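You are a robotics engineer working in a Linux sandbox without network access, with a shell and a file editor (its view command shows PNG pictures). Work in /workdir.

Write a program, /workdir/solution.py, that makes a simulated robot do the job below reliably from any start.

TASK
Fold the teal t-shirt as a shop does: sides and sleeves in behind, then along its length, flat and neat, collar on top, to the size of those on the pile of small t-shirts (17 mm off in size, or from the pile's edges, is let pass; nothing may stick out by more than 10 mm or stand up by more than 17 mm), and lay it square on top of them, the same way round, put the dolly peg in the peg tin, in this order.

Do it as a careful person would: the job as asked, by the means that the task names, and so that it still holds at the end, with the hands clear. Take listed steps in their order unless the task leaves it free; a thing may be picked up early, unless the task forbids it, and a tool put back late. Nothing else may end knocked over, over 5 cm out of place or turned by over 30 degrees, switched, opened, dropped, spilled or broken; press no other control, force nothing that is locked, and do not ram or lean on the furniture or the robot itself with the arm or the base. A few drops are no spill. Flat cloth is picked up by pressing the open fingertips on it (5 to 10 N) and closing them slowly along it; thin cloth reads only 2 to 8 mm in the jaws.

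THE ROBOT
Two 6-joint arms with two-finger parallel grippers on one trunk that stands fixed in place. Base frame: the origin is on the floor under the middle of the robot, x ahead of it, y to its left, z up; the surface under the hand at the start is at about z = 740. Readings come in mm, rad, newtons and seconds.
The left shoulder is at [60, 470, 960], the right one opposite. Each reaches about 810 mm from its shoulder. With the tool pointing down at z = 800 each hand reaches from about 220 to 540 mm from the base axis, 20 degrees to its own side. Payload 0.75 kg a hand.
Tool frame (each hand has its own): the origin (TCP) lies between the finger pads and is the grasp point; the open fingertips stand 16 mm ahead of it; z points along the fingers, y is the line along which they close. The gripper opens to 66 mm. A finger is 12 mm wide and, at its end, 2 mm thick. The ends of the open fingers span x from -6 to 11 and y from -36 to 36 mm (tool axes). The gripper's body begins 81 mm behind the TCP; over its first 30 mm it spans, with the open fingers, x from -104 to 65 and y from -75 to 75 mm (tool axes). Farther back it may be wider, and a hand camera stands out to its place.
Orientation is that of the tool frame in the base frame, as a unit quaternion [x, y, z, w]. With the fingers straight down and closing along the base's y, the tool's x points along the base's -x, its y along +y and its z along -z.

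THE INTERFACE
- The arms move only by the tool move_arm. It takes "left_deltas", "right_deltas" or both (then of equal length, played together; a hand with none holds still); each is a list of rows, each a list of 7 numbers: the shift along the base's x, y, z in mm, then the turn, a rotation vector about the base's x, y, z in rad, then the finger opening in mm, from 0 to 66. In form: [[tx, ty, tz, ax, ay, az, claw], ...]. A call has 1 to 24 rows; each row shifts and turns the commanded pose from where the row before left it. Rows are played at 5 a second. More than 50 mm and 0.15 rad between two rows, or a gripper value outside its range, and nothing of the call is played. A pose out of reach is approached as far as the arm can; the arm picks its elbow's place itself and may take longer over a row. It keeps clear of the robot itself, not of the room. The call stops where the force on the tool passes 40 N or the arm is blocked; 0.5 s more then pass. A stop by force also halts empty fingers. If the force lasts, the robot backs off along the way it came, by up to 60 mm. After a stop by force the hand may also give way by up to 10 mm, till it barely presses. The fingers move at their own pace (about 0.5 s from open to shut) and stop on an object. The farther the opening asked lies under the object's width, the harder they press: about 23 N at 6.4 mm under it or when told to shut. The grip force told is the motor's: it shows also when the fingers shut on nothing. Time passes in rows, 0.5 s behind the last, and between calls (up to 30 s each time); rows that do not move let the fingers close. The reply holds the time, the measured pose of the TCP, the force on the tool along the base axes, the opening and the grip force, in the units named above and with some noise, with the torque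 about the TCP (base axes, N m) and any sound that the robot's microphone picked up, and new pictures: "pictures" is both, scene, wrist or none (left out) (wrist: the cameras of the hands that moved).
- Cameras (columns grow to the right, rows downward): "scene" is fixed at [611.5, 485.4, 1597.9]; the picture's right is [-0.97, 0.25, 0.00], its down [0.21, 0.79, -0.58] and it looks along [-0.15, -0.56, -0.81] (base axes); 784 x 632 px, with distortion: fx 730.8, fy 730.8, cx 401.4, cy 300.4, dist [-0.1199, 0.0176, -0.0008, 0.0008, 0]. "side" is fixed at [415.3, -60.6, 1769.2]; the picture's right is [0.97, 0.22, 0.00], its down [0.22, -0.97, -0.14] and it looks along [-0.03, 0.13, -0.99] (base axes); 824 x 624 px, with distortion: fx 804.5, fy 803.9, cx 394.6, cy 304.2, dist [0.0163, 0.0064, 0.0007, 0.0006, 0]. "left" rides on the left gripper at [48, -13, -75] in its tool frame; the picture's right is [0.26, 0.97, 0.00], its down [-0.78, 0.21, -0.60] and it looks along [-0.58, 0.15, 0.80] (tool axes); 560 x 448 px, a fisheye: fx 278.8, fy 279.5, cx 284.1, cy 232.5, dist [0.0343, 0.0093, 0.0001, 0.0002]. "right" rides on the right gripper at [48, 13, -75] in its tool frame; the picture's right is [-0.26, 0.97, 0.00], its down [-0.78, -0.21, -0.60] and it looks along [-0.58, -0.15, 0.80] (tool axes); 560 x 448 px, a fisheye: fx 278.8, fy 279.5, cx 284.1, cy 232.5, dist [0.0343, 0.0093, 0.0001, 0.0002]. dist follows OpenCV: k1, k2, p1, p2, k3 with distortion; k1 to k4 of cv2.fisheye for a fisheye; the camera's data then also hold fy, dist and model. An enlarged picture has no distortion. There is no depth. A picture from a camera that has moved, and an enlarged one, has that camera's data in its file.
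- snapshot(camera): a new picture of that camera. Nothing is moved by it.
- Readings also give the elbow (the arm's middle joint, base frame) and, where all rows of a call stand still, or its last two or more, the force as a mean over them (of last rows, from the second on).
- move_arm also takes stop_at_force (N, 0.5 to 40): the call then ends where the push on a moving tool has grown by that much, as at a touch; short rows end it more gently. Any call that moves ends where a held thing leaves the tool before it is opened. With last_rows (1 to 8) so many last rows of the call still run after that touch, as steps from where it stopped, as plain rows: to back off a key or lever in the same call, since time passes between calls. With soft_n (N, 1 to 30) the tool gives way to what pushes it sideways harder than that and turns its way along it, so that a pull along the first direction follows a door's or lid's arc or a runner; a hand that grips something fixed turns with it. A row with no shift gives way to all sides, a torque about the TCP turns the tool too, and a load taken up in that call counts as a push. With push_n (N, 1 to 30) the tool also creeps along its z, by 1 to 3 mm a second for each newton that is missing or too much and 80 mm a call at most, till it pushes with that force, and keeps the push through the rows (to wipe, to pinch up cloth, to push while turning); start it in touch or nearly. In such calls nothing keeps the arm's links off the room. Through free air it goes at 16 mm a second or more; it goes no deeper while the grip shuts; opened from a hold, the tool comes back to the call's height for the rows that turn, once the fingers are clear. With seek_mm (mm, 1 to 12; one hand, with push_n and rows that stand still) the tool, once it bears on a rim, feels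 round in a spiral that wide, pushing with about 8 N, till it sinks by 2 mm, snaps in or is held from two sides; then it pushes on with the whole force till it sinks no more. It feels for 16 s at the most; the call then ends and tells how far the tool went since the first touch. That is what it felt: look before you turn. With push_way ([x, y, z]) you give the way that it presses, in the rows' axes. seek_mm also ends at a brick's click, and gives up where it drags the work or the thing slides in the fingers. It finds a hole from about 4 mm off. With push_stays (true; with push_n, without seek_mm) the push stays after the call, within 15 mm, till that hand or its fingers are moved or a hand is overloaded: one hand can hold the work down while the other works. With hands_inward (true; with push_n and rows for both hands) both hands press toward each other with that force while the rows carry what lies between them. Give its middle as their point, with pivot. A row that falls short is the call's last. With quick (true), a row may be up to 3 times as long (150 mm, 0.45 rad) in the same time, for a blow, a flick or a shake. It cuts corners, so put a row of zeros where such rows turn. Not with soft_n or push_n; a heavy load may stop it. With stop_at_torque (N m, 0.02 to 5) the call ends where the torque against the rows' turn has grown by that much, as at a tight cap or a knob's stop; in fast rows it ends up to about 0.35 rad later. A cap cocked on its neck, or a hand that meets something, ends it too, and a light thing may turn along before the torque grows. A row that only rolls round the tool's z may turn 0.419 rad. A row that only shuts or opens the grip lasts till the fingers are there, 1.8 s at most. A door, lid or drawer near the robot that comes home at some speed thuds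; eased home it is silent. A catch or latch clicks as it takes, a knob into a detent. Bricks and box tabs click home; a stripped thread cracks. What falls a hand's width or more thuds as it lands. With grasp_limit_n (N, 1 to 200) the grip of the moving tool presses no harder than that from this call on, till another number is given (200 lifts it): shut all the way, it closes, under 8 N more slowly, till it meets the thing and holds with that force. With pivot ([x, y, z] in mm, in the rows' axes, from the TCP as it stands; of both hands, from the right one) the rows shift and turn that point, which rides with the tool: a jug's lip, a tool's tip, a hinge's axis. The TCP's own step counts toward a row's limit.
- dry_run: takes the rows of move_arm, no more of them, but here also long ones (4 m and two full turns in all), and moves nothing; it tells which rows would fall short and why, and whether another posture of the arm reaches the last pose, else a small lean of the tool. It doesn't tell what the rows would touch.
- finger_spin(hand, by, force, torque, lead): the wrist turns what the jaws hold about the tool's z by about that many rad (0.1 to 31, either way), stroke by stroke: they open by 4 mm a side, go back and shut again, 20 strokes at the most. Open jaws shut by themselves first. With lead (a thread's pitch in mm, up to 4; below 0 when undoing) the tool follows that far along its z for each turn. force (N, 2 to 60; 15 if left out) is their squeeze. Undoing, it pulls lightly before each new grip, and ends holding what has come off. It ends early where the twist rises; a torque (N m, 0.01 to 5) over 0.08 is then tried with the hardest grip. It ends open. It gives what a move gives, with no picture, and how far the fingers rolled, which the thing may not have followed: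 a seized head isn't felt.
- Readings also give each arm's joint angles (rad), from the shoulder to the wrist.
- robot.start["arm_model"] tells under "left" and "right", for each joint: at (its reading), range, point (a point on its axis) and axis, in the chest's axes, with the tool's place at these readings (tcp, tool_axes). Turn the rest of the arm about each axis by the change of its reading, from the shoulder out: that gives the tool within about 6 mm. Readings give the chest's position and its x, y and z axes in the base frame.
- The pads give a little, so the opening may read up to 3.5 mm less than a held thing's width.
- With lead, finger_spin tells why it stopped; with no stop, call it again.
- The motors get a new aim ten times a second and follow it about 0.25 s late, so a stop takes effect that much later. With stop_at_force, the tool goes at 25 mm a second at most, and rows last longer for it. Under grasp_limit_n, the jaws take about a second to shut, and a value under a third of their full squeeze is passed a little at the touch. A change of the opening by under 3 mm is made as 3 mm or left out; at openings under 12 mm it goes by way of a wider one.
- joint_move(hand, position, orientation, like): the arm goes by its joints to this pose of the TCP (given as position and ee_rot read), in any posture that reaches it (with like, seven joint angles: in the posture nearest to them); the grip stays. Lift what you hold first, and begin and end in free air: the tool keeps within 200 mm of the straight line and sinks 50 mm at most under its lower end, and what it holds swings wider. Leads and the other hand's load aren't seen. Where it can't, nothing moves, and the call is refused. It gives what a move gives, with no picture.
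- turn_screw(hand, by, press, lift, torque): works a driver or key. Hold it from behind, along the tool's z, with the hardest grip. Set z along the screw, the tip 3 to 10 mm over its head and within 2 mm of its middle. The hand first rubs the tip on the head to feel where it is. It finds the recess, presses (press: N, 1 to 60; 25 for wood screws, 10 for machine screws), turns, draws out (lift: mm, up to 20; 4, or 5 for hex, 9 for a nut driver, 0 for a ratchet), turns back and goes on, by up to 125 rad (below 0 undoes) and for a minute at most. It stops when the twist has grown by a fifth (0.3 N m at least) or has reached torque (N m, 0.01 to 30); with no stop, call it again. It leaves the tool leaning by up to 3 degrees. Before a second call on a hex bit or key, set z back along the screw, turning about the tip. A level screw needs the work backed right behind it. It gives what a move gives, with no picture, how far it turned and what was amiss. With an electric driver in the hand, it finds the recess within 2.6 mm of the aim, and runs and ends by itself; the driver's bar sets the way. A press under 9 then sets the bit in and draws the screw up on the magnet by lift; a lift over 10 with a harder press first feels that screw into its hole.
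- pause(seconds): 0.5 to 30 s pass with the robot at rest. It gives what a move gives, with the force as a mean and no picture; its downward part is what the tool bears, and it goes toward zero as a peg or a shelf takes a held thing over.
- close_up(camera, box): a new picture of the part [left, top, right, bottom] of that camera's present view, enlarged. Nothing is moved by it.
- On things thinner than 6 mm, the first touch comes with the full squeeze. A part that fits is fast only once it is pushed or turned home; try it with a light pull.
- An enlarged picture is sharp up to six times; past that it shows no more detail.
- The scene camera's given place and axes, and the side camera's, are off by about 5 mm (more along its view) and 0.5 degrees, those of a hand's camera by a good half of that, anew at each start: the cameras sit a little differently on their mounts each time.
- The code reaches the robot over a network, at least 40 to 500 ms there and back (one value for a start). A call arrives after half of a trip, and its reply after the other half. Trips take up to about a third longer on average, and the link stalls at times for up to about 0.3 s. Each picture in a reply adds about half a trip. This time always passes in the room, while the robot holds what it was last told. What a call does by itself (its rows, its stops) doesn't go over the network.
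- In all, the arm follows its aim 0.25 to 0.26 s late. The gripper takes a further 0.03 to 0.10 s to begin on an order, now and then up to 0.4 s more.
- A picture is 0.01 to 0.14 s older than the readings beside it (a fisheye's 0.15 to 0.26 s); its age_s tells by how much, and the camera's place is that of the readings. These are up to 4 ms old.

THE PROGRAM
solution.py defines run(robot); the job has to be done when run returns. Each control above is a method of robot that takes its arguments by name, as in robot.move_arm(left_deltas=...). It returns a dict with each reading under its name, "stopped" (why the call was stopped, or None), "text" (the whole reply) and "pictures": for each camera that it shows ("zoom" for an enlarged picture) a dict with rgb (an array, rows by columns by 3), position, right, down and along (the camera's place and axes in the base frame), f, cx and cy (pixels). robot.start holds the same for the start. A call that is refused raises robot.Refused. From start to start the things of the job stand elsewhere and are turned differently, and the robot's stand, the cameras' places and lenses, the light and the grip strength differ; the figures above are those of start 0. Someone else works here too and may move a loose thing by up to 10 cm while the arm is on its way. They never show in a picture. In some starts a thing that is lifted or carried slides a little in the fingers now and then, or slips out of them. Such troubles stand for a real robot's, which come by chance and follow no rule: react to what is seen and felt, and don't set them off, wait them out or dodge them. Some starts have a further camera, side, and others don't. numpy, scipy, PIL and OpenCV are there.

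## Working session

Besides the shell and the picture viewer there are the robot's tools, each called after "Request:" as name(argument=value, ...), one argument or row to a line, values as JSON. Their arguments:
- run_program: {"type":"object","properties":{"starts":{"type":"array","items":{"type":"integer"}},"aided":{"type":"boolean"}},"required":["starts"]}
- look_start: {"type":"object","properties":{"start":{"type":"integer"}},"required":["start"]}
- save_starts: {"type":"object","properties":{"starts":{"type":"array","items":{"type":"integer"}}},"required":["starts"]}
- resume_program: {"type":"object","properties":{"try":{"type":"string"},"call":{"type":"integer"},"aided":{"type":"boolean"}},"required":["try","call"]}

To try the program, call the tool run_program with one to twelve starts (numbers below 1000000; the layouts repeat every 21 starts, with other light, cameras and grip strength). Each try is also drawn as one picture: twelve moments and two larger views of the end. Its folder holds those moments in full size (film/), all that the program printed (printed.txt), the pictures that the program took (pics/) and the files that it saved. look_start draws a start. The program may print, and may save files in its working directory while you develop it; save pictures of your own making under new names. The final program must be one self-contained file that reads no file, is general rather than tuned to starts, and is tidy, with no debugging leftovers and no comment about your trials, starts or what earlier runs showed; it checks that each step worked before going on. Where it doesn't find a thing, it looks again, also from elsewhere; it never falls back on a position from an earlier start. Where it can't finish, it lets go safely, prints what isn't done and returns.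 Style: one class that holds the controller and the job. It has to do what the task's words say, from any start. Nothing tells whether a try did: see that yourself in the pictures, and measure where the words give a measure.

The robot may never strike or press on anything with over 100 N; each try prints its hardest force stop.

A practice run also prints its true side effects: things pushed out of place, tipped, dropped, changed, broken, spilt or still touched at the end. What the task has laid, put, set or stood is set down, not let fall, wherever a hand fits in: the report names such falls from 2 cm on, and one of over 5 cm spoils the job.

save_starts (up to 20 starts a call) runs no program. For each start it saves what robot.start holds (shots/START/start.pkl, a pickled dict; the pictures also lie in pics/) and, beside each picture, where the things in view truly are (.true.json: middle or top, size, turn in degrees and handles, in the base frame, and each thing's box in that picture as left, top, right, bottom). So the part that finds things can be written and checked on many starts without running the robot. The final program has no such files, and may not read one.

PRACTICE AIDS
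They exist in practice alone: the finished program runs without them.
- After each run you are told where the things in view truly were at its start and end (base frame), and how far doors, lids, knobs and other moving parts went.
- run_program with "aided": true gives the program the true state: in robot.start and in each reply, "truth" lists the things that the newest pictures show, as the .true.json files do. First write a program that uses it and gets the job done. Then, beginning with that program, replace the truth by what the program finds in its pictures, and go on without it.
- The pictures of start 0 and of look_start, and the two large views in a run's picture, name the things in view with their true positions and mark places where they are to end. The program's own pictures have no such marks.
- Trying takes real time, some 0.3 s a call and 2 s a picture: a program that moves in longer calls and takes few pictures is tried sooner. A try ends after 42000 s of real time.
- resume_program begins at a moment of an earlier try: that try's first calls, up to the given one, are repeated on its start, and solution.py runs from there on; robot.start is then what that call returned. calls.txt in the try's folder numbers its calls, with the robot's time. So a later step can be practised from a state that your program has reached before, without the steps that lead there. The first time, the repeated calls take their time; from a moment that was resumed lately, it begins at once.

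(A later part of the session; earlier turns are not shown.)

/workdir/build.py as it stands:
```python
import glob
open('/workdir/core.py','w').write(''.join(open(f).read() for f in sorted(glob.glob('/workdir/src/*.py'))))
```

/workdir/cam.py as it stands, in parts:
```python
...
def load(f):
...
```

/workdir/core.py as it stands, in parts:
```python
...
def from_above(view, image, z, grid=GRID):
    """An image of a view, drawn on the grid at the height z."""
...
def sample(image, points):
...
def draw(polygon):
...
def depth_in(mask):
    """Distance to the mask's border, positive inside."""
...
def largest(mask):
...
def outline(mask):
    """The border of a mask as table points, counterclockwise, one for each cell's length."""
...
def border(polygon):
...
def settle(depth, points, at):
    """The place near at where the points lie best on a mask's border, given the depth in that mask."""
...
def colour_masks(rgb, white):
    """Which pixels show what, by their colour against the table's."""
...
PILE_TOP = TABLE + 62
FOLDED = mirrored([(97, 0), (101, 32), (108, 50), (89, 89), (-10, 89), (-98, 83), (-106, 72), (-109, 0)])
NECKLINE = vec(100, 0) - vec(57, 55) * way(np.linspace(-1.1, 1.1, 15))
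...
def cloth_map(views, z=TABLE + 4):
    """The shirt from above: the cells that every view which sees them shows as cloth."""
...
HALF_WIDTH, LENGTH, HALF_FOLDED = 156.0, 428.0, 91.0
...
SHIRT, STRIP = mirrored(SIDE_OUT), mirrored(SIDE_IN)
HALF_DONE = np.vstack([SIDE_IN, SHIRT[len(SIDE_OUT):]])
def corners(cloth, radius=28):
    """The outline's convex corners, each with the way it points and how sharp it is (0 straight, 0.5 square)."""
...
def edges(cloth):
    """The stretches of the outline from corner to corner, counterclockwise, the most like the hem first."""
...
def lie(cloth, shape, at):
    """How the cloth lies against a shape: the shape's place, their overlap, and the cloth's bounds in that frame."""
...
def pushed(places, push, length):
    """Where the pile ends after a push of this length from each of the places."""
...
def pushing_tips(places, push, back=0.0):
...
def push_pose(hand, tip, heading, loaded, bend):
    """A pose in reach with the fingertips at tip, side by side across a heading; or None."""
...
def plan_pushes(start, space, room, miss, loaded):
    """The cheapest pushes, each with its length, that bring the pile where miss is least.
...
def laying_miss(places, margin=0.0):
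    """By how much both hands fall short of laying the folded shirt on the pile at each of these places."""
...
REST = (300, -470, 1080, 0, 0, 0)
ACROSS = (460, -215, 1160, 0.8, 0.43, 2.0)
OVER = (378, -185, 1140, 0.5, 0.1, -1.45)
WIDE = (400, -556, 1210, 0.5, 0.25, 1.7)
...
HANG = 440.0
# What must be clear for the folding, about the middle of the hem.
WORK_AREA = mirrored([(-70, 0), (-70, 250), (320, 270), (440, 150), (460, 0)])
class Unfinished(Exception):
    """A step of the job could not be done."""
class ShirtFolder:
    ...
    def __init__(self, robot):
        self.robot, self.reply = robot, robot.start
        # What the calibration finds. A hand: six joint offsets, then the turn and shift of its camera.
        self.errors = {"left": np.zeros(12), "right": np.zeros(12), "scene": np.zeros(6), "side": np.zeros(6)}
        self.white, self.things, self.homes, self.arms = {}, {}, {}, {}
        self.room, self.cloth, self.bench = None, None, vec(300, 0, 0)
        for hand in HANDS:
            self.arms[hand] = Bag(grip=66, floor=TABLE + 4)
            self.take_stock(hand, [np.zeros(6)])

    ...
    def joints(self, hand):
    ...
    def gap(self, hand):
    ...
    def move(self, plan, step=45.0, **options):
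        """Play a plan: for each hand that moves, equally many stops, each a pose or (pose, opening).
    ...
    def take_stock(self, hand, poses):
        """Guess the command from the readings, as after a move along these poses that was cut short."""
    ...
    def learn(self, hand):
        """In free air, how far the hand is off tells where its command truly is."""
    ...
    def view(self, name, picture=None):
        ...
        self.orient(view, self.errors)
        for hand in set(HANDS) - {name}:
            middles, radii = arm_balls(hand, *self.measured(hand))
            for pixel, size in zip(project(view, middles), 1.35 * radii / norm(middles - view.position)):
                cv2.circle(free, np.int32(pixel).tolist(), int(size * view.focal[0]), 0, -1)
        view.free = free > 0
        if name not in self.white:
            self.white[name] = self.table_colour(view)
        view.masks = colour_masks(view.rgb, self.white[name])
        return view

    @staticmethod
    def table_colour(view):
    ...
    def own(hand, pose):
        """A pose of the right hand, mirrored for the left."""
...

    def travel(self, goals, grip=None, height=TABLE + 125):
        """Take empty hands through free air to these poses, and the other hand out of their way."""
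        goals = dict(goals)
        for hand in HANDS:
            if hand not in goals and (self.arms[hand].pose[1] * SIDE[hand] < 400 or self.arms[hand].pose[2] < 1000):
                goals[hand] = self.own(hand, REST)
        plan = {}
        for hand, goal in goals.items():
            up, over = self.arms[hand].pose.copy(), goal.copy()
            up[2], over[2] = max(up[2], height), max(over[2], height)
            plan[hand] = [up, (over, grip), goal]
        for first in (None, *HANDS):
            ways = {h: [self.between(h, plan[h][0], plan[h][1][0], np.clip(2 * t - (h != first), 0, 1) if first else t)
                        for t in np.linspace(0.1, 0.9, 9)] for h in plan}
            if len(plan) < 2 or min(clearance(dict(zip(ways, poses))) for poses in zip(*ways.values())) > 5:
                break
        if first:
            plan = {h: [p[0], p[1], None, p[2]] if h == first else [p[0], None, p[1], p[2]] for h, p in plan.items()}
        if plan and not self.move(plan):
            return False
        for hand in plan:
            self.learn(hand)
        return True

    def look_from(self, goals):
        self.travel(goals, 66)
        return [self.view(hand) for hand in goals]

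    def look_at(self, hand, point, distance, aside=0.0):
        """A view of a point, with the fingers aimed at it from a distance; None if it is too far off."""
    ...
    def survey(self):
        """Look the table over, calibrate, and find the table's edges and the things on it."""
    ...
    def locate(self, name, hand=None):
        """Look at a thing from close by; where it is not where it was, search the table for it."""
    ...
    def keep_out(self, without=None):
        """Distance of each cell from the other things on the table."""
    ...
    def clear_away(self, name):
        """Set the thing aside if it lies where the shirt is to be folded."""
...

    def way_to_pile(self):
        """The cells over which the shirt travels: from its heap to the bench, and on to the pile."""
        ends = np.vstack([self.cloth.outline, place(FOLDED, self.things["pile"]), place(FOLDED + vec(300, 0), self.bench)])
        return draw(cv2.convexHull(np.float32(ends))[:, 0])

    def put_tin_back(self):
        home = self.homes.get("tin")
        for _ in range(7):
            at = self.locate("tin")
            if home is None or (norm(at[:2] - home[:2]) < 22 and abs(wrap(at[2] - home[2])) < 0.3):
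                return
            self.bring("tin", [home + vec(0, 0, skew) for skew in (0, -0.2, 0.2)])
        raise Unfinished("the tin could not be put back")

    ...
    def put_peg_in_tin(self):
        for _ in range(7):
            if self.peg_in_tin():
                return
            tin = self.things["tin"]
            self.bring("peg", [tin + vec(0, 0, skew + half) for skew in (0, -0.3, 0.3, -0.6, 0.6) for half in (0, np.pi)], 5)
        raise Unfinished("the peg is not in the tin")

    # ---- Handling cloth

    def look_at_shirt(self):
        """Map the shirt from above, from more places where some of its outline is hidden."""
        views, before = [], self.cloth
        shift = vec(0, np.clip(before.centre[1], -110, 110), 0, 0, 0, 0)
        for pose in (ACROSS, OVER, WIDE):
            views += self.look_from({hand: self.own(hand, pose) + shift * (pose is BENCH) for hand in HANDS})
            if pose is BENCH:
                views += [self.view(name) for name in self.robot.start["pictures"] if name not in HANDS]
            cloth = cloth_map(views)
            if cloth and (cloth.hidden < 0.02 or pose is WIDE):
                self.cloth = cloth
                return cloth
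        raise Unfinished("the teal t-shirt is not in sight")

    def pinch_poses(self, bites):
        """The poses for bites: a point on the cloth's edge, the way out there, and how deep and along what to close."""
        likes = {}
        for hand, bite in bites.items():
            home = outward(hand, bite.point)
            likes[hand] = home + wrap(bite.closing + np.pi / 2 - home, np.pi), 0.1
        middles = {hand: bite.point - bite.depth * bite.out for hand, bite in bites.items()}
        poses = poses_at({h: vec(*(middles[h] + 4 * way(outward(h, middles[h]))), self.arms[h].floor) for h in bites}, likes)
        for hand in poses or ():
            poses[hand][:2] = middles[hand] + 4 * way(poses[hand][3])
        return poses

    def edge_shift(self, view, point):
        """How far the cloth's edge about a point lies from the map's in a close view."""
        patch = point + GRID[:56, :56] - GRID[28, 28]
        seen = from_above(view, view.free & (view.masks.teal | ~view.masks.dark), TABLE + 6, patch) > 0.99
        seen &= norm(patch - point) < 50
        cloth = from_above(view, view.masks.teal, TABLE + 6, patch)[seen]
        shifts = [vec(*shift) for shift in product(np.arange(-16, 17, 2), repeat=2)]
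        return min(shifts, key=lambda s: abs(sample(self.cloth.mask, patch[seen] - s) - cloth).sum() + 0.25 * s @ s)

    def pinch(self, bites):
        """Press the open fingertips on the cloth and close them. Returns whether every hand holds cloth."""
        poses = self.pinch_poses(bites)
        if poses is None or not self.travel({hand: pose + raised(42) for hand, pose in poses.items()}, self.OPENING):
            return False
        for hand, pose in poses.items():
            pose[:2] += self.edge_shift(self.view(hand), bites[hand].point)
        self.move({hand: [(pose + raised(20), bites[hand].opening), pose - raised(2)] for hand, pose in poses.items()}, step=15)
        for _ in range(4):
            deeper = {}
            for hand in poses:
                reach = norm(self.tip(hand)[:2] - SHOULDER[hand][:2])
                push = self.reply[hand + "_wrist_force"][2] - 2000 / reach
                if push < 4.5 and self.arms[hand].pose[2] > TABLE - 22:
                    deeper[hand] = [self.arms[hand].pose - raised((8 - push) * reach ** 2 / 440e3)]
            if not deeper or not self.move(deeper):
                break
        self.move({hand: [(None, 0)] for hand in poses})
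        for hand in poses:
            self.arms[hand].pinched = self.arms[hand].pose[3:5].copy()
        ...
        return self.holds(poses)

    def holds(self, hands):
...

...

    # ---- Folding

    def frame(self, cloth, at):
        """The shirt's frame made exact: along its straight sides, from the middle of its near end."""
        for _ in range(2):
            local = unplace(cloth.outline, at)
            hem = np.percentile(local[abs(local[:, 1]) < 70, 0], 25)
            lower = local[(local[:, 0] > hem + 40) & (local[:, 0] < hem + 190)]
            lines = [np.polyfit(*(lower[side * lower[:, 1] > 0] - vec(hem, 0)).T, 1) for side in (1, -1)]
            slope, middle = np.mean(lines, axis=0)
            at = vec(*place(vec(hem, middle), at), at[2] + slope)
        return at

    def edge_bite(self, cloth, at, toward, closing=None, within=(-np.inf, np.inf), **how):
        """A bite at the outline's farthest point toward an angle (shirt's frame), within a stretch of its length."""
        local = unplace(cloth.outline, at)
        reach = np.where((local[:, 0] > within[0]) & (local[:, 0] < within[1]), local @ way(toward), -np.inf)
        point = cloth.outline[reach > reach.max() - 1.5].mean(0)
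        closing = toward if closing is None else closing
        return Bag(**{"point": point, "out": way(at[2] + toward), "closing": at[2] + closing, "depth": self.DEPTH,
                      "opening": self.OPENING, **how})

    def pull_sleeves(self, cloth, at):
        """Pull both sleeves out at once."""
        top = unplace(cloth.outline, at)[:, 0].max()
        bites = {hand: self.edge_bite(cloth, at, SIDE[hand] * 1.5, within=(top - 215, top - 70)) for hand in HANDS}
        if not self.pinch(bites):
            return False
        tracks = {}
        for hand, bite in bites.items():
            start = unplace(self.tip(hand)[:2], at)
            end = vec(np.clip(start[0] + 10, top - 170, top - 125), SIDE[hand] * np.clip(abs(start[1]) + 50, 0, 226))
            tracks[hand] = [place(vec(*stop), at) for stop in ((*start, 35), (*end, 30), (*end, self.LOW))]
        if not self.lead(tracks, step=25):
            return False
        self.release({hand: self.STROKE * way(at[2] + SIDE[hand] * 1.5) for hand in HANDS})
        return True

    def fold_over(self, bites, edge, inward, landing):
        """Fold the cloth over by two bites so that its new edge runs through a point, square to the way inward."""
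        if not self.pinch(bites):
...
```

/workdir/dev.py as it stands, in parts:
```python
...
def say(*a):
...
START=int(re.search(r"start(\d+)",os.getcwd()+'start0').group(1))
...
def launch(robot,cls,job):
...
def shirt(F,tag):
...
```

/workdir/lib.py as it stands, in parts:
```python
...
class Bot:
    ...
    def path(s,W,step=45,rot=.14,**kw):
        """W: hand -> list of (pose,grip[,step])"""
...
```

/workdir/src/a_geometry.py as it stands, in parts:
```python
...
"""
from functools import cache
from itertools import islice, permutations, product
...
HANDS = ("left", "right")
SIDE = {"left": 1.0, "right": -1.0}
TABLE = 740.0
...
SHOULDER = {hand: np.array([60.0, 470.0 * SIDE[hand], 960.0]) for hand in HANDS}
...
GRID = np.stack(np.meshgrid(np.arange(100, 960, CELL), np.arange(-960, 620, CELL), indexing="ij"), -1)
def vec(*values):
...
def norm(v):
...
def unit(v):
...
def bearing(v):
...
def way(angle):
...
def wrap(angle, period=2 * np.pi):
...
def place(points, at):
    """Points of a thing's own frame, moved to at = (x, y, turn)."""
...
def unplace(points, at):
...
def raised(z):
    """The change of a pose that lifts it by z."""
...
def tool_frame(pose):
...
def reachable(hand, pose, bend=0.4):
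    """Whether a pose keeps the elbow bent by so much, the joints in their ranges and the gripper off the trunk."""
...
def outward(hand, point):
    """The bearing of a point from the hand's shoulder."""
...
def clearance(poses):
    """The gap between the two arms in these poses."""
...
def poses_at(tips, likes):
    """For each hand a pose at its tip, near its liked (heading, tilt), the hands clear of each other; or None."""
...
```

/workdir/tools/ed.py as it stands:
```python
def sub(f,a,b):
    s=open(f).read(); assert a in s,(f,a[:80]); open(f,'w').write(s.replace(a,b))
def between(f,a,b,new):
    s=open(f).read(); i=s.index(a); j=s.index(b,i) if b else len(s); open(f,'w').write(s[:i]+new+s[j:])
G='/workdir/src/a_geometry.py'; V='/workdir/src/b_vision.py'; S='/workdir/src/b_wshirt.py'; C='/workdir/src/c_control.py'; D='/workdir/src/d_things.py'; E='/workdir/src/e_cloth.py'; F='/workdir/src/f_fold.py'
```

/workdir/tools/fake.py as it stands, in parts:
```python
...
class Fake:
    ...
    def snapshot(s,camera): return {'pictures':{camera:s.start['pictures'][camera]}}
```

View /workdir/a.png

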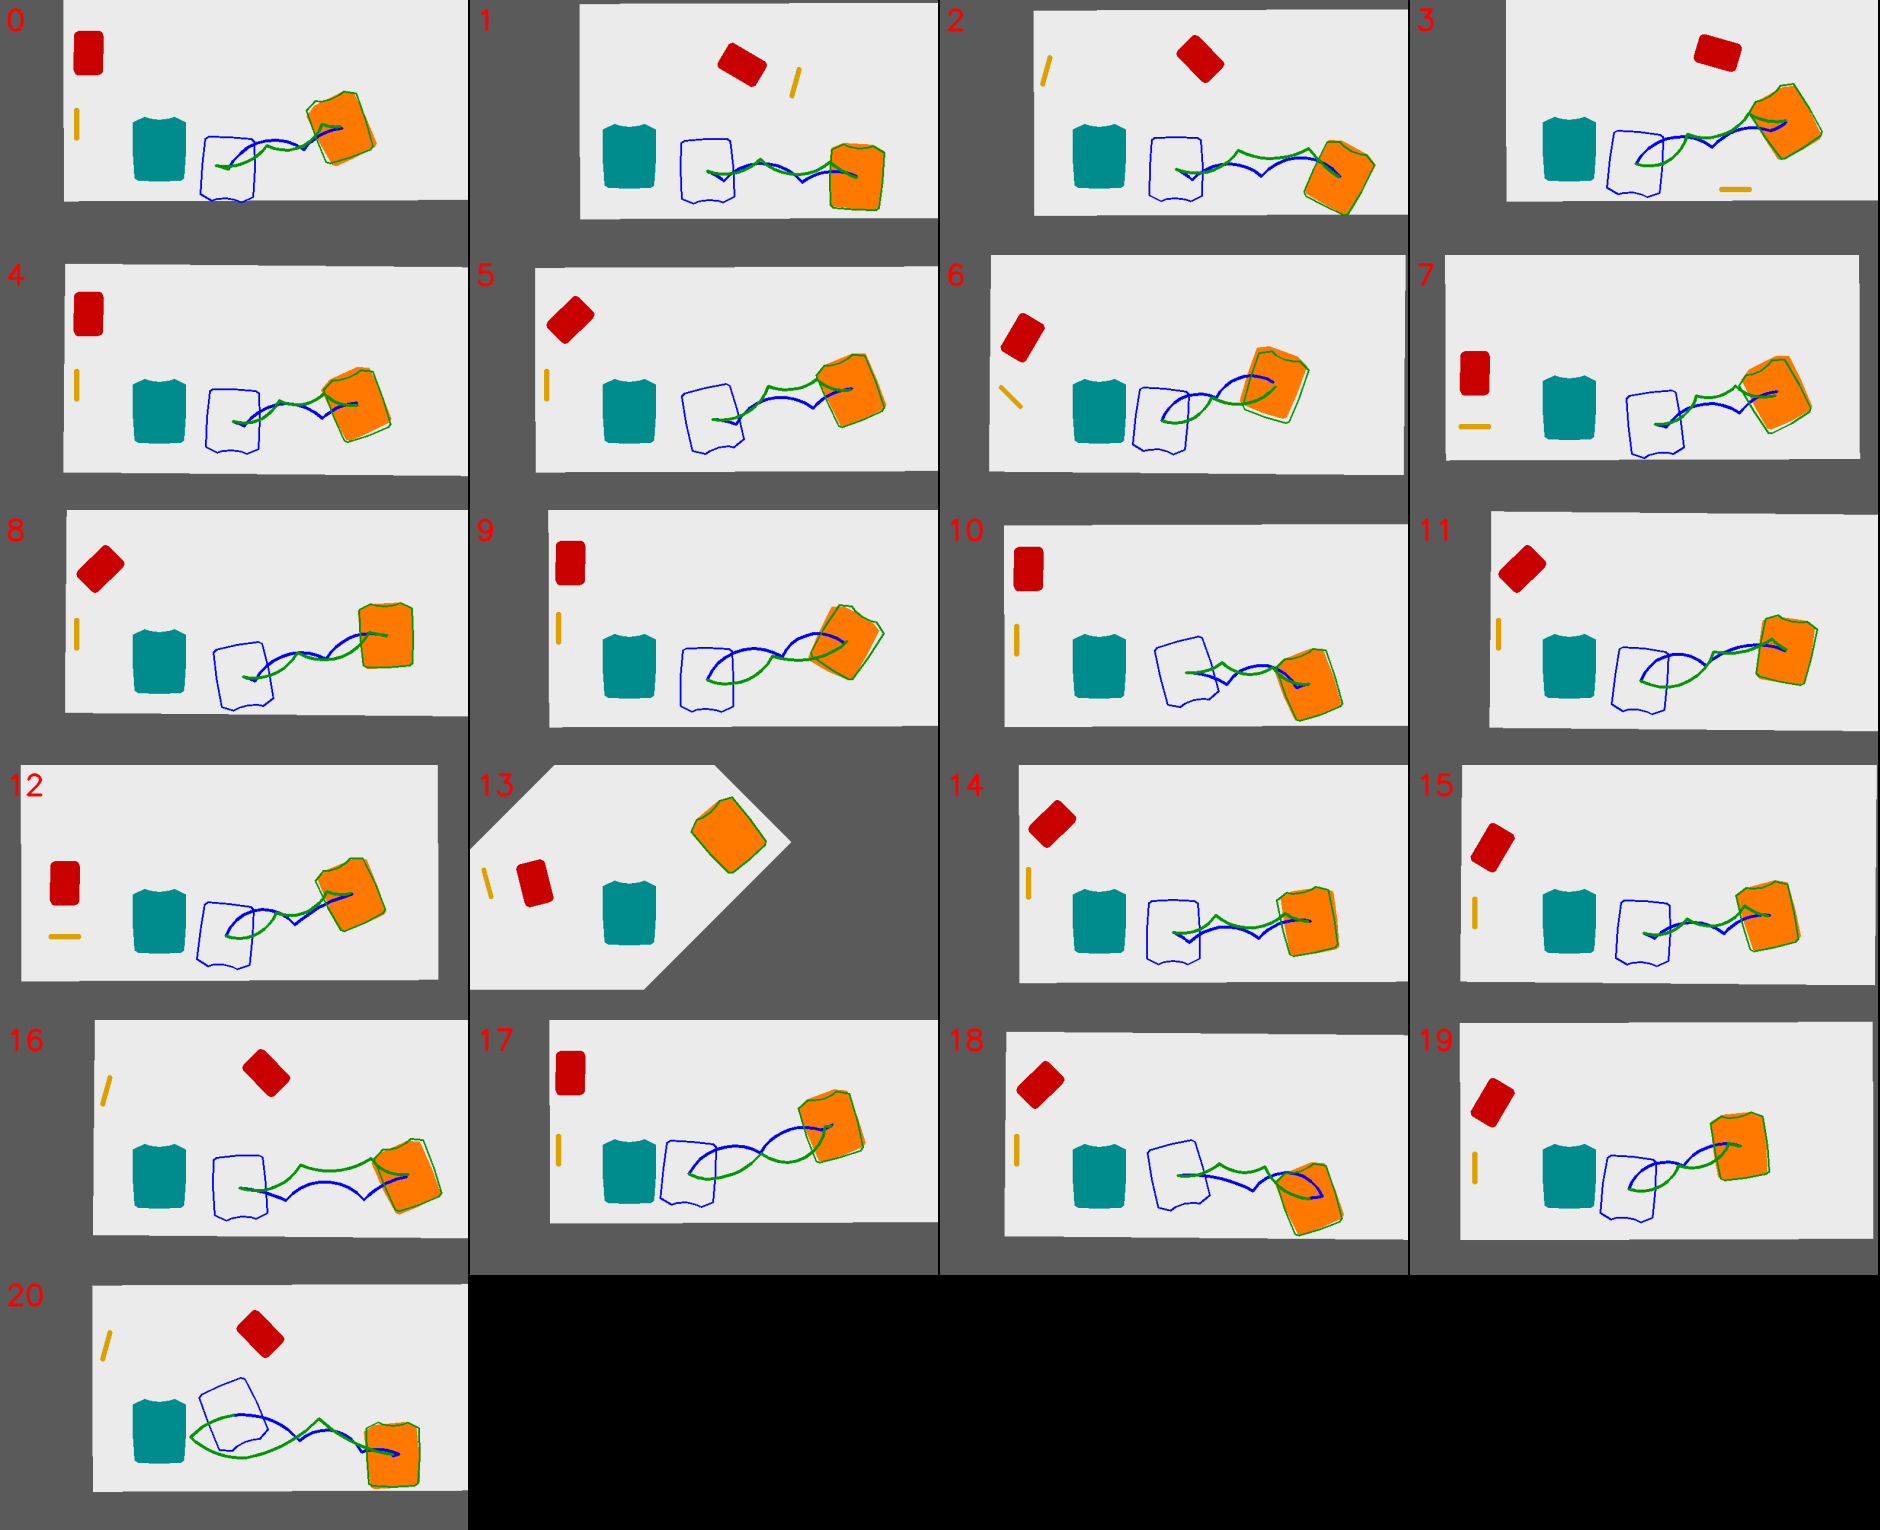

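```bash
cd /workdir && python - <<'E'
import sys; sys.path.insert(0,'tools')
from ed import *
# ---- control
sub(C,"self.room, self.cloth, self.bench = None, None, vec(300, 0, 0)","self.room, self.cloth, self.bench = None, None, vec(300, 0, 0)\n        self.last_held, self.loaded = np.zeros((2, 2)), False")
sub(C,"        view.masks = colour_masks(view.rgb, self.white[name])\n","        view.masks = colour_masks(view.rgb, self.white[name])\n        if self.loaded:\n            view.masks.pile |= view.masks.teal | view.masks.duck\n")
between(D,"    def travel(","    def look_from(",'''    def route(self, goals, grip, height=TABLE + 130):
        """A plan that takes empty hands over the things to these poses, one after the other if they would meet."""
        plan = {}
        for hand, goal in goals.items():
            up, over = self.arms[hand].pose.copy(), goal.copy()
            up[2], over[2] = max(up[2], height), max(over[2], height)
            plan[hand] = [up, (over, grip), goal]
        for first in (None, *HANDS):
            ways = {h: [self.between(h, plan[h][0], plan[h][1][0], np.clip(2 * t - (h != first), 0, 1) if first else t)
                        for t in np.linspace(0.1, 0.9, 9)] for h in plan}
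            if len(plan) < 2 or min(clearance(dict(zip(ways, poses))) for poses in zip(*ways.values())) > 5:
                break
        if first:
            plan = {h: [p[0], p[1], None, p[2]] if h == first else [p[0], None, p[1], p[2]] for h, p in plan.items()}
        return plan

    def travel(self, goals, grip=None):
        """Take empty hands to these poses, and the other hand out of their way. Returns whether they got there."""
        goals = dict(goals)
        for hand in HANDS:
            if hand not in goals and (self.arms[hand].pose[1] * SIDE[hand] < 400 or self.arms[hand].pose[2] < 1000):
                goals[hand] = self.own(hand, REST)
        for _ in range(2):
            if not goals or self.move(self.route(goals, grip)):
                for hand in goals:
                    self.learn(hand)
                return True
            for hand in goals:
                self.retreat(hand)
        return False

    def retreat(self, hand):
        """After a move that was cut short, bring an empty hand back to its rest by its joints."""
        if self.tip(hand)[2] < TABLE + 120:
            self.move({hand: [self.arms[hand].pose + raised(90)]})
        tcp, axes = tool_frame(self.own(hand, REST))
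        with suppress(self.robot.Refused):
            self.reply = self.robot.joint_move(hand=hand, position=tcp.tolist(), like=self.robot.start[hand + "_joint angles"],
                                               orientation=Rotation.from_matrix(axes).as_quat().tolist())
            self.take_stock(hand, [self.own(hand, REST)])

''')
sub(G,"from functools","from contextlib import suppress\nfrom functools")
between(D,"    def way_to_pile(","    def put_tin_back(",'''    def way_to_pile(self):
        """The cells over which the heap and the pile travel to the bench."""
        ends = np.vstack([self.cloth.outline, place(FOLDED * 1.3, self.things["pile"]), place(STRIP, self.bench)])
        return draw(cv2.convexHull(np.float32(ends))[:, 0])

''')
open(E,'w').write('''    # ---- Handling cloth

    def look_at_shirt(self):
        """Map the shirt from above, from more places where some of its outline is hidden."""
        views = []
        for pose in (ACROSS, OVER, WIDE):
            views += self.look_from({hand: self.own(hand, pose) for hand in HANDS})
            if pose is ACROSS:
                views += [self.view(name) for name in self.robot.start["pictures"] if name not in HANDS]
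            cloth = cloth_map(views)
            if cloth and (cloth.hidden < 0.04 or pose is WIDE):
                self.cloth = cloth
                return cloth
        raise Unfinished("the teal t-shirt is not in sight")

    def bite(self, point, out, **how):
        """Where and how to pinch: a point of the outline and the bearing out of the cloth there."""
        return Bag(**{"point": point, "out": way(out), "closing": out, "depth": self.DEPTH, "opening": self.OPENING,
                      "level": 0.0, "thickness": 10.0, **how})

    def edge_bite(self, at, toward, within=(-np.inf, np.inf), **how):
        """A bite at the outline's farthest point toward an angle of a frame, within a stretch of the frame's x."""
        local = unplace(self.cloth.outline, at)
        reach = np.where((local[:, 0] > within[0]) & (local[:, 0] < within[1]), local @ way(toward), -np.inf)
        near = norm(local - local[reach.argmax()]) < 25
        return self.bite(self.cloth.outline[near & (reach > reach.max() - 2)].mean(0), at[2] + toward, **how)

    def pinch_poses(self, bites):
        """The poses for bites, or None if one is out of reach."""
        likes, tips = {}, {}
        for hand, bite in bites.items():
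            home = outward(hand, bite.point)
            likes[hand] = home + wrap(bite.closing + np.pi / 2 - home, np.pi), 0.1
            tips[hand] = vec(*(bite.point - bite.depth * bite.out), self.arms[hand].floor + bite.level)
        poses = poses_at(tips, likes)
        for pose in (poses or {}).values():
            pose[:2] += 3 * way(pose[3])
        return poses

    def edge_shift(self, view, bite):
        """How far the cloth's edge about a bite lies from the map's in a close view."""
        patch, z = bite.point + GRID[:56, :56] - GRID[28, 28], TABLE + bite.level + 0.6 * bite.thickness
        seen = from_above(view, view.free & (view.masks.teal | ~view.masks.dark), z, patch) > 0.99
        seen &= norm(patch - bite.point) < 50
        cloth = from_above(view, view.masks.teal, z, patch)[seen]
        shifts = [vec(*shift) for shift in product(np.arange(-16, 17, 2), repeat=2)]
        return min(shifts, key=lambda s: abs(sample(self.cloth.mask, patch[seen] - s) - cloth).sum() + 0.25 * s @ s)

    def pinch(self, bites):
        """Press the open fingertips on the cloth and close them. Returns whether every hand holds cloth.

        Each bite then tells where the cloth lay that is now at the jaws (held), and that in the map (mapped).
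        """
        poses = self.pinch_poses(bites)
        if poses is None or not self.travel({h: pose + raised(34 + bites[h].thickness) for h, pose in poses.items()}, 36):
            return False
        shifts = {hand: self.edge_shift(self.view(hand), bites[hand]) for hand in poses}
        for hand, pose in poses.items():
            pose[:2] += shifts[hand]
        self.move({h: [(pose + raised(12 + bites[h].thickness), bites[h].opening), pose - raised(4)]
                   for h, pose in poses.items()}, step=15)
        for _ in range(4):
            deeper = {}
            for hand in poses:
                reach = norm(self.tip(hand)[:2] - SHOULDER[hand][:2])
                push = self.reply[hand + "_wrist_force"][2] - 2000 / reach
                if push < 4.0 and self.arms[hand].pose[2] > TABLE + bites[hand].level - 22:
                    deeper[hand] = [self.arms[hand].pose - raised((8.5 - push) * reach ** 2 / 400e3)]
            if not deeper or not self.move(deeper):
                break
        for hand, bite in bites.items():
            bite.held = self.tip(hand)[:2] - self.GATHER * bite.opening * bite.out
            bite.mapped = bite.held - shifts[hand]
        self.move({hand: [(None, 0)] for hand in poses})
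        for hand, bite in bites.items():
            arm = self.arms[hand]
            arm.pinched = arm.pose[3:5].copy()
            if bite.thickness <= 10:
                arm.floor = min(self.tip(hand)[2], TABLE + 8, arm.floor + 3)
        return self.holds(poses)

    def holds(self, hands):
        return all(self.arms[hand].grip == 0 and self.gap(hand) > 0.8 for hand in hands)

    def lead(self, tracks, spin=0.0, step=45.0):
        """Lead held cloth along tracks (x, y, height over the table), turning the hands by spin on the way.

        Points out of reach are drawn in. Returns whether the cloth is still held at the end.
        """
        hands = list(tracks)
        last = np.array([self.arms[hand].pose for hand in hands])
        points = [last[:, :3]]
        for stop in zip(*tracks.values()):
            goal = np.array([point + vec(0, 0, self.arms[hand].floor) for hand, point in zip(hands, stop)])
            points += list(np.linspace(points[-1], goal, int(norm(goal - points[-1]).max() / (2 * step)) + 2)[1:])
        stops = []
        for tips in points[1:]:
            for hand in hands:
                self.arms[hand].pinched[0] += spin / (len(points) - 1)
            likes = {hand: (self.arms[hand].pinched + pose[3:5]) / 2 for hand, pose in zip(hands, last)}
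            for _ in range(40):
                poses = poses_at(dict(zip(hands, tips)), likes)
                if poses:
                    break
                tips = tips + [vec(*way(outward(hand, tip)), 0) * (-4 if tip[0] > 285 else 4) for hand, tip in zip(hands, tips)]
            else:
                return False
            last = np.array([poses[hand] for hand in hands])
            stops.append(last)
        for _ in range(3):
            arrived = self.move(dict(zip(hands, zip(*stops))), step)
            if arrived or not self.holds(hands):
                return arrived and self.holds(hands)
            passed = np.argmin([norm(stop[0, :3] - self.tip(hands[0])) for stop in stops])
            stops = stops[min(passed + 1, len(stops) - 1):]
        return False

    def release(self, strokes):
        """Open, and stroke each hand's pinch flat on the way out."""
        plan = {}
        for hand, stroke in strokes.items():
            pose = self.arms[hand].pose
            shares = [s for s in (1, 0.6, 0.3) if reachable(hand, pose + s * vec(*stroke, 0, 0, 0, 0), 0.3)]
            out = pose + max(shares, default=0) * vec(*stroke, 0, 0, 0, 0)
            plan[hand] = [(None, self.PARTING), out, out + raised(50)]
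        self.move(plan, step=25)

    def put_down(self):
        """After a slip or a miss, lay down on the bench what the hands still hold, and let go."""
        holding = [hand for hand in HANDS if self.holds([hand])]
        height = max([self.tip(hand)[2] - TABLE for hand in holding], default=0)
        if height > 150:
            for hand in set(HANDS) - set(holding):
                self.move({hand: [self.arms[hand].pose + raised(30), self.own(hand, REST)]})
            half = norm(self.tip("left") - self.tip("right")) / 2 - 10 if len(holding) == 2 else 0
            self.lead({hand: [place(vec(x, SIDE[hand] * half, z), self.bench) for x, z in ((300, HANG), (40, 60), (40, 14))]
                       for hand in holding})
        elif height > 35:
            self.lead({hand: [vec(*self.tip(hand)[:2], 25)] for hand in holding})
        shut = [hand for hand in HANDS if self.arms[hand].grip == 0]
        if shut:
            self.release({hand: vec(0, 0) for hand in shut})

    # ---- Spreading the shirt

    def lay(self, bites, end, facing, travel):
        """Take the shirt by two points, let it hang, pull it taut, and lay it out toward the origin of the frame end.

        facing is then the bearing from the right hand to the left, and travel how far off the laying begins.
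        """
        if not self.pinch(bites):
            return False
        left, right = bites["left"].held, bites["right"].held
        spin, half = wrap(facing - bearing(left - right)), max(norm(left - right) / 2 - 6, 85)
        hanging = place(vec(0.65 * travel, 0), end)

        def abreast(*stops):
            return {hand: [vec(*(place(vec(x, 0), end) + SIDE[hand] * half * way(facing)), z) for x, z in stops] for hand in HANDS}

        lift = {hand: [vec(*((left + right) / 2 * (1 - share) + hanging * share + SIDE[hand] * half * way(facing - spin * (1 - share))),
                           50 + share * (HANG - 50)) for share in np.linspace(0, 1, 6)] for hand in HANDS}
        if not self.lead(lift, spin):
            return False
        slack = 2 * half - norm(self.tip("left") - self.tip("right"))
        while half < 225:
            half += 12
            if not self.lead(abreast((0.65 * travel, HANG))):
                return False
            apart = norm(self.tip("left") - self.tip("right"))
            if 2 * half - apart > min(slack, 4) + 10:
                half = (apart + min(slack, 4)) / 2 + self.TAUT
                break
        far = next((x for x in np.arange(travel, 0, -8) if poses_at(
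            {hand: track[0] + vec(0, 0, TABLE + 4) for hand, track in abreast((x, HANG - 25)).items()},
            {hand: (0, 1.3) for hand in HANDS})), 0)
        if not self.lead(abreast((far - 25, HANG), (far, HANG - 35), (far - 15, 375), (45, 45)), step=self.LAY_STEP):
            return False
        half -= 4
        if not self.lead(abreast((12, self.LOW)), step=20):
            return False
        self.last_held = np.array([self.tip(hand)[:2] for hand in HANDS])
        self.release({hand: -self.STROKE * way(end[2]) for hand in HANDS})
        return True

    def drag(self, hand, bite, goal):
        """Pull the shirt over the table by one point."""
        if not (self.pinch({hand: bite}) and self.lead({hand: [vec(*bite.held, 22), vec(*goal, 22), vec(*goal, 10)]})):
            return False
        self.release({hand: vec(0, 0)})
        return True

    def corner_bites(self, pair):
        """Bites at two corners for the left and the right hand; across the tips of a heap."""
        bites = {hand: self.bite(corner.point, bearing(corner.out)) for hand, corner in zip(HANDS, pair)}
        for bite in bites.values():
            if self.cloth.area < HEAP_AREA:
                bite.depth, bite.opening, bite.closing, bite.thickness = 24, 56, bite.closing + np.pi / 2, 20
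        return bites

    def lay_by(self, pair, hem):
        """Lay the shirt out by two corners; first pull one of them nearer if its hand does not reach it."""
        for hand, other in (HANDS, HANDS[::-1]):
            bite = self.corner_bites(pair)[hand]
            if not self.pinch_poses({hand: bite}):
                toward = SHOULDER[hand][:2] - bite.point
                goal = bite.point + unit(toward) * max(norm(toward) - 655, 60)
                goal[0] = max(goal[0], self.bench[0] + 50)
                if not self.drag(other, bite, goal):
                    return False
                found = corners(self.look_at_shirt())
                pair = [min(found, key=lambda new: norm(new.point - old.point - (goal - bite.point) * (1 if h == hand else 0.35)))
                        for h, old in zip(HANDS, pair)]
        end = self.bench + vec(0 if hem else max(0, 60 - sample(self.room, self.bench[None, :2])[0]), 0, 0)
        return self.lay(self.corner_bites(pair), end, np.pi / 2, 440 if hem else 390)

    def spread_once(self):
        """One step toward the shirt lying open: hang it by its hem if that is seen, else by another edge."""
        cloth = self.cloth

        def facing(pair):
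            return bearing(pair[0].point - pair[1].point)

        def in_reach(pair):
            bites = self.corner_bites(pair).values()
            return all(any(self.pinch_poses({hand: bite}) for hand in HANDS) for bite in bites)

        found = edges(cloth)
        if cloth.area < HEAP_AREA:
            found.sort(key=lambda edge: -edge.length - 60 * sum(end.sharp for end in edge.ends))
        elif found and found[0].doubt < 2.3 and in_reach(found[0].ends):
            pair = found[0].ends[::-1] if len(cloth.duck) > DUCK_CELLS else found[0].ends
            if abs(wrap(facing(pair) - np.pi / 2)) < 1.75:
                return self.lay_by(pair, True)
            if self.pinch_poses(self.corner_bites(pair[::-1])):
                turned = 0.0 if abs(facing(pair[::-1])) < np.pi / 2 else np.pi
                return self.lay(self.corner_bites(pair[::-1]), vec(self.bench[0] + 150, 0, np.pi / 2 - turned), turned, 210)
        else:
            found.sort(key=lambda edge: edge.doubt + 2 * sum(norm(self.last_held - end.point).min() < 60 for end in edge.ends))
        for edge in found[:10]:
            pair = edge.ends if facing(edge.ends) > 0 else edge.ends[::-1]
            if in_reach(pair) and edge.length > 170:
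                return self.lay_by(pair, False)
        hand, point = min(product(HANDS, cloth.outline), key=lambda choice: norm(choice[1] - SHOULDER[choice[0]][:2]))
        bite = self.bite(point, bearing(point - cloth.centre), depth=22, opening=54)
        return self.drag(hand, bite, point + place(vec(150, 0), self.bench) - cloth.centre)

    def pull_sleeves(self, fit):
        """Pull both sleeves out at once."""
        top = fit.high[0]
        bites = {hand: self.edge_bite(fit.at, SIDE[hand] * 1.3, (top - 230, top - 80)) for hand in HANDS}
        if not self.pinch(bites):
            return False
        tracks = {}
        for hand, bite in bites.items():
            start = unplace(bite.held, fit.at)
            end = vec(max(start[0] + 8, min(start[0] + 45, top - 135)), SIDE[hand] * min(abs(start[1]) + 55, self.SPAN))
            tracks[hand] = [place(vec(*stop), fit.at) for stop in ((*start, 30), (*end, 25), (*end, self.LOW))]
        if not self.lead(tracks, step=25):
            return False
        self.release({hand: self.STROKE * bite.out for hand, bite in bites.items()})
        return True

    def spread(self):
        """Get the shirt to lie flat on the bench, face down, its hem toward the robot. Returns its frame."""
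        pulls = 0
        for _ in range(self.TRIES):
            cloth = self.look_at_shirt()
            fit = lie(cloth, SHIRT, self.bench)
            self.note("spread", fit)
            placed = norm(fit.at[:2] - self.bench[:2]) < 75 and abs(fit.at[2] - self.bench[2]) < 0.22
            nearly = placed and len(cloth.duck) <= DUCK_CELLS and fit.overlap > 0.77 and fit.high[0] - fit.low[0] > 365
            if nearly and (fit.overlap > 0.92 or pulls and fit.overlap > 0.86) and min(fit.high[1], -fit.low[1]) > 205:
                return fit.at
            pulls = pulls + 1 if nearly and pulls < 2 else 0
            if not (self.pull_sleeves(fit) if pulls else self.spread_once()):
                self.put_down()
        raise Unfinished("the t-shirt could not be spread out")

''')
open(F,'w').write('''    # ---- Folding

    def fold_over(self, bites, crease, inward, landing):
        """Fold the cloth over by two bites, along the line through the point crease that is square to inward."""
        if not self.pinch(bites):
            return False
        tracks = {}
        for hand, bite in bites.items():
            radius = (crease - bite.mapped) @ inward
            tracks[hand] = [vec(*(bite.held + inward * radius * (1 - np.cos(a))),
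                                self.ARCH * radius * np.sin(a) + landing[hand] * min(a / 1.5, 1))
                            for a in np.arange(1, 7) * np.pi / 6]
        if not self.lead(tracks, step=30):
            return False
        self.release({hand: self.STROKE * inward for hand in bites})
        return True

    def fold_side(self, at, hand, half_width, landing):
        """Fold the side and the sleeve at this hand over the back."""
        side, other = SIDE[hand], HANDS[hand == "left"]
        bites = {hand: self.edge_bite(at, side * 1.4, (180, 360)), other: self.edge_bite(at, side * 2.3, (-50, 60))}
        return self.fold_over(bites, place(vec(0, side * half_width), at), -side * way(at[2] + np.pi / 2),
                              {hand: self.LOW + landing, other: self.LOW + 4})

    def fold_hem(self, fit):
        """Fold the hem up to just short of the collar's tips."""
        bites = {hand: self.edge_bite(fit.at, SIDE[hand] * 2.36, (-50, 60), depth=17, opening=44, thickness=18) for hand in HANDS}
        crease = place(vec((fit.low[0] + fit.high[0] - self.SHORT) / 2, 0), fit.at)
        return self.fold_over(bites, crease, way(fit.at[2]), {hand: self.LOW + 16 for hand in HANDS})

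    def slide(self, at, goal):
        """Pull the folded shirt over the table to a place, by the corners of its fold."""
        bites = {hand: self.edge_bite(at, SIDE[hand] * 2.36, depth=15, opening=42, thickness=22) for hand in HANDS}
        if not self.pinch(bites):
            return False
        ends = {hand: place(unplace(bite.held, at), goal) for hand, bite in bites.items()}
        if not self.lead({h: [vec(*bites[h].held, 12), vec(*ends[h], 12)] for h in HANDS}, goal[2] - at[2], 30):
            return False
        self.release({hand: -self.STROKE * way(goal[2]) for hand in HANDS})
        return True

    def checked(self, done, shape, at):
        """After a step, how the shirt lies against the shape that it should have now."""
        if not done:
            self.put_down()
        fit = lie(self.look_at_shirt(), shape, at)
        self.note("fold", fit)
        return fit

    def fold(self, at):
        """Fold the spread shirt and bring it near. Returns how it lies then, or None if a fold went wrong."""
        for hand, shape, landing in (("left", HALF_DONE, 6), ("right", STRIP, 14)):
            for _ in range(3):
                fit = self.checked(self.fold_side(at, hand, HALF_FOLDED + self.EXTRA, landing), shape, at)
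                if max(fit.low[1] * SIDE[hand], fit.high[1] * SIDE[hand]) < 190:
                    break
            if fit.overlap < 0.75:
                return None
            at = fit.at
        folded = vec(*place(vec(fit.high[0] - 110, 0), at), at[2])
        strip = fit
        for _ in range(3):
            fit = self.checked(self.fold_hem(strip), FOLDED, folded)
            if fit.high[0] - fit.low[0] < 370:
                break
        goal = self.bench + vec(165, 80, 0)
        for _ in range(3):
            if fit.overlap < 0.65:
                return None
            if norm(fit.at[:2] - goal[:2]) < 55:
                return fit
            done = self.slide(fit.at, goal)
            fit = self.checked(done, FOLDED, goal if done else fit.at)
        return None

    # ---- The pile

    def look_at_pile(self):
        """The pile's place, its x toward the collars: the end with the darker neckline."""
        at = self.locate("pile", "right")
        view, z = self.view("right"), PILE_TOP + (6 if self.loaded else -9)
        depth = depth_in(ndimage.binary_fill_holes(largest(from_above(view, view.masks.pile, z) > 0.5)))
        shade = from_above(view, view.masks.val, z)
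        fits = [settle(depth, border(FOLDED), at + vec(0, 0, half)) for half in ((0,) if self.loaded else (0, np.pi))]
        self.things["pile"] = max(fits, key=lambda at: np.mean(
            sample(shade, place(NECKLINE - vec(18, 0), at)) - sample(shade, place(NECKLINE, at))))
        return self.things["pile"]

    def push(self, push, length):
        at, hand, poses = self.things["pile"][None], push.hand, []
        for done, back in [(0, 28), *((done, 0) for done in np.arange(0, length + 1, 20)), (length, 20)]:
            end = pushed(at, push, done)
            tip = vec(*pushing_tips(end, push, back)[0], self.arms[hand].floor + 4)
            pose = push_pose(hand, tip, end[0, 2] + push.face, self.loaded, 0.3)
            poses += [] if pose is None else [pose]
        if poses and self.travel({hand: poses[0] + raised(105)}, 56):
            if self.move({hand: poses}, step=self.PUSH_STEP):
                self.things["pile"] = end[0]
            self.move({hand: [self.arms[hand].pose + raised(110)]})

    def push_pile(self, miss, there):
        """Push the pile toward the least miss, looking at it after each push, till it is there."""
        for _ in range(12):
            at = self.look_at_pile()
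            self.note("pile", at)
            self.homes.setdefault("pile", at)
            if there(at):
                return True
            plan = plan_pushes(at, self.keep_out("pile"), self.room, miss, self.loaded)
            if not plan:
                break
            self.push(*plan[0])
        return False

    def fetch_pile(self):
        """Bring the pile to where both hands can lay the shirt on it."""
        if not self.push_pile(lambda places: 25 * laying_miss(places, 18) + 1.5 * norm(places[:, :2] - vec(395, -170)),
                              lambda at: laying_miss(at[None])[0] == 0):
            raise Unfinished("the pile could not be brought within reach of both hands")

    def put_pile_back(self):
        home = self.homes["pile"]

        def off(places):
            return norm(places[..., :2] - home[:2]), abs(wrap(places[..., 2] - home[2]))

        def miss(places):
            return 14 * np.maximum(off(places)[0] - 8, 0) + 1400 * np.maximum(off(places)[1] - 0.08, 0)

        self.push_pile(miss, lambda at: np.all(np.less(off(at), (22, 0.2))))
        if not np.all(np.less(off(self.things["pile"]), (45, 0.45))):
            raise Unfinished("the pile could not be put back")

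    def put_on_pile(self, fit):
        """Take the folded shirt by its shoulders and hem, let it hang, and lay it on the pile, front up."""
        pile = self.things["pile"]
        bites = {hand: self.edge_bite(fit.at, SIDE[hand] * 0.85, depth=self.BITE, opening=2 * self.BITE + 10, thickness=28)
                 for hand in HANDS}
        if not self.pinch(bites):
            return False
        middle, rest = (fit.low + fit.high) / 2, PILE_TOP - TABLE
        held = {hand: unplace(bite.held, fit.at) for hand, bite in bites.items()}
        drop = np.mean([point[0] for point in held.values()]) - fit.low[0]
        if not self.lead({hand: [place(vec(x - back, y, z), fit.at) for back, z in ((0, 35), (0.6 * drop, 0.8 * drop), (0.6 * drop, drop + rest + 45))]
                          for hand, (x, y) in held.items()}, step=35):
            return False
        tracks = {}
        for hand, point in held.items():
            x, y = (point - middle) * vec(1, -1)
            tracks[hand] = [place(vec(x - back, y, rest + z), pile) for back, z in (
                (drop + self.BEYOND, drop + 45), (drop + self.BEYOND, drop - 5), (30, 36), (0, self.ON_PILE))]
        if not self.lead({hand: track[:1] for hand, track in tracks.items()}, wrap(pile[2] - fit.at[2] - np.pi), 35):
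            return False
        self.peek()
        if not self.lead({hand: track[1:] for hand, track in tracks.items()}, step=22):
            return False
        self.peek()
        self.release({hand: self.LAST_STROKE * way(pile[2]) for hand in HANDS})
        return True

    def look_on_pile(self):
        """Map the shirt where it lies on the pile."""
        point = vec(*self.things["pile"][:2], PILE_TOP)
        views = [self.look_at("right", point, 340, aside) for aside in (0, 0.8, -0.8)]
        self.cloth = cloth_map([view for view in views if view], PILE_TOP + 10)
        return self.cloth

    # ---- The job

    def choose_bench(self):
        """The place for the hem: between the arms, as near as the table and the trunk allow."""
        self.bench = next(at for at in (vec(x, 0, 0) for x in np.arange(268, 800, 4))
                          if sample(self.room, place([(0, 150), (0, -150)], at)).min() > 10)

''')
sub(C,"# What must be clear","# Under this area the shirt is a heap; over so many cells of its print, it lies face up.\nHEAP_AREA, DUCK_CELLS = 55000, 30\n# What must be clear")
E
cat > solution.py <<'E'
import sys; sys.path.insert(0,'/workdir')
from dev import *
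STARTS=[21,22,23,24,25,26,28,29,30,32,33,38]
v=STARTS.index(START) if START in STARTS else 0
class X(ShirtFolder):
    DEPTH=14; OPENING=36; GATHER=.28; STROKE=(0,25)[v%2]; LOW=8; PARTING=26; LAY_STEP=45; TAUT=2; ARCH=.8; SPAN=208; TRIES=8
    EXTRA=0; SHORT=14; PUSH_STEP=25; BITE=(18,24)[v//2%2]; BEYOND=10; ON_PILE=16; LAST_STROKE=(0,20)[v//4%2]
    def peek(s): s.robot.snapshot(camera='scene')
    def note(s,tag,fit):
        if tag=='pile': say('PILE',fit[:2],round(np.degrees(wrap(fit[2]))),slabs(s)); return
        shirt(s,tag); say('FIT',tag,fit.at[:2],round(np.degrees(fit.at[2])),f'{fit.overlap:.3f}',fit.low,fit.high)
    def push(s,p,l): say('PUSH',p.hand,np.sign(p.face),p.axle,round(np.degrees(p.curve*l)),l,'expect',pushed(s.things['pile'][None],p,l)[0]*vec(1,1,57.3)); super().push(p,l)
    def lay(s,b,e,f,t): say('LAY',[x.point for x in b.values()],e,f,t); return super().lay(b,e,f,t)
def slabs(F): return [(t['centre'][:2],round(wrap(t['yaw']+90,360))) for n in('orange','grey','yellow') for t in [F.spy.truth.get(f'folded {n} t-shirt')] if t]
def job(F):
    F.survey(); F.choose_bench(); say('things',F.things,'bench',F.bench)
    for n in('tin','peg'): F.clear_away(n)
    fit=F.fold(F.spread())
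    if fit is None: print('bad fold'); return
    F.fetch_pile()
    fit=F.checked(True,FOLDED,fit.at)
    if not F.put_on_pile(fit): F.put_down(); print('lost'); F.checked(True,FOLDED,fit.at); return
    pile=F.things['pile']; F.note('onpile',lie(F.look_on_pile(),FOLDED,pile))
    F.loaded=True; F.cloth=None
    F.put_pile_back(); F.put_tin_back(); F.put_peg_in_tin(); F.travel({}); print('done')
def run(robot): launch(robot,X,job)
E
python build.py; python - <<'E'
import sys; sys.path.insert(0,'/workdir/tools')
from off import *
for f in '4/m153 4/m168 7/m098 11/m148 7/m155 7/m179 11/m102 0/m149 0/m099 12/m124'.split():
    c=pickle.load(open(f'/workdir/runs/013_start{f}.pkl','rb')); c.depth=depth_in(c.mask); r=lie(c,SHIRT,vec(275,0,0)); print(f,r.at[:2],round(np.degrees(r.at[2])),round(r.overlap,3),r.low,r.high)
E
```

```text
4/m153 [234.6 -38. ] 6 0.801 [  17.9 -201. ] [411.3 224.3]
4/m168 [229.8 -43.9] 4 0.808 [  29.3 -243.7] [397.4 240. ]
7/m098 [242.5   7.7] -1 0.809 [  -2.4 -200.7] [420.9 184.8]
11/m148 [239.6  11.9] 3 0.839 [   5.3 -200. ] [410.8 198.5]
7/m155 [243.6  81.9] -12 0.852 [  -6.8 -225. ] [423.9 214.6]
7/m179 [243.8 102.2] -22 0.828 [   1.9 -235. ] [401.2 242.4]
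11/m102 [ 238.8 -153.7] 27 0.658 [  -1.7 -199.3] [420.8 223.6]
0/m149 [245.9  55.7] -3 0.723 [  19.7 -199.3] [439.9 198. ]
0/m099 [214.6   3.7] 9 0.695 [  32.7 -196.4] [426.6 192.5]
12/m124 [222.  -15.7] 15 0.657 [  -0.7 -237.1] [380.8 192.3]
```

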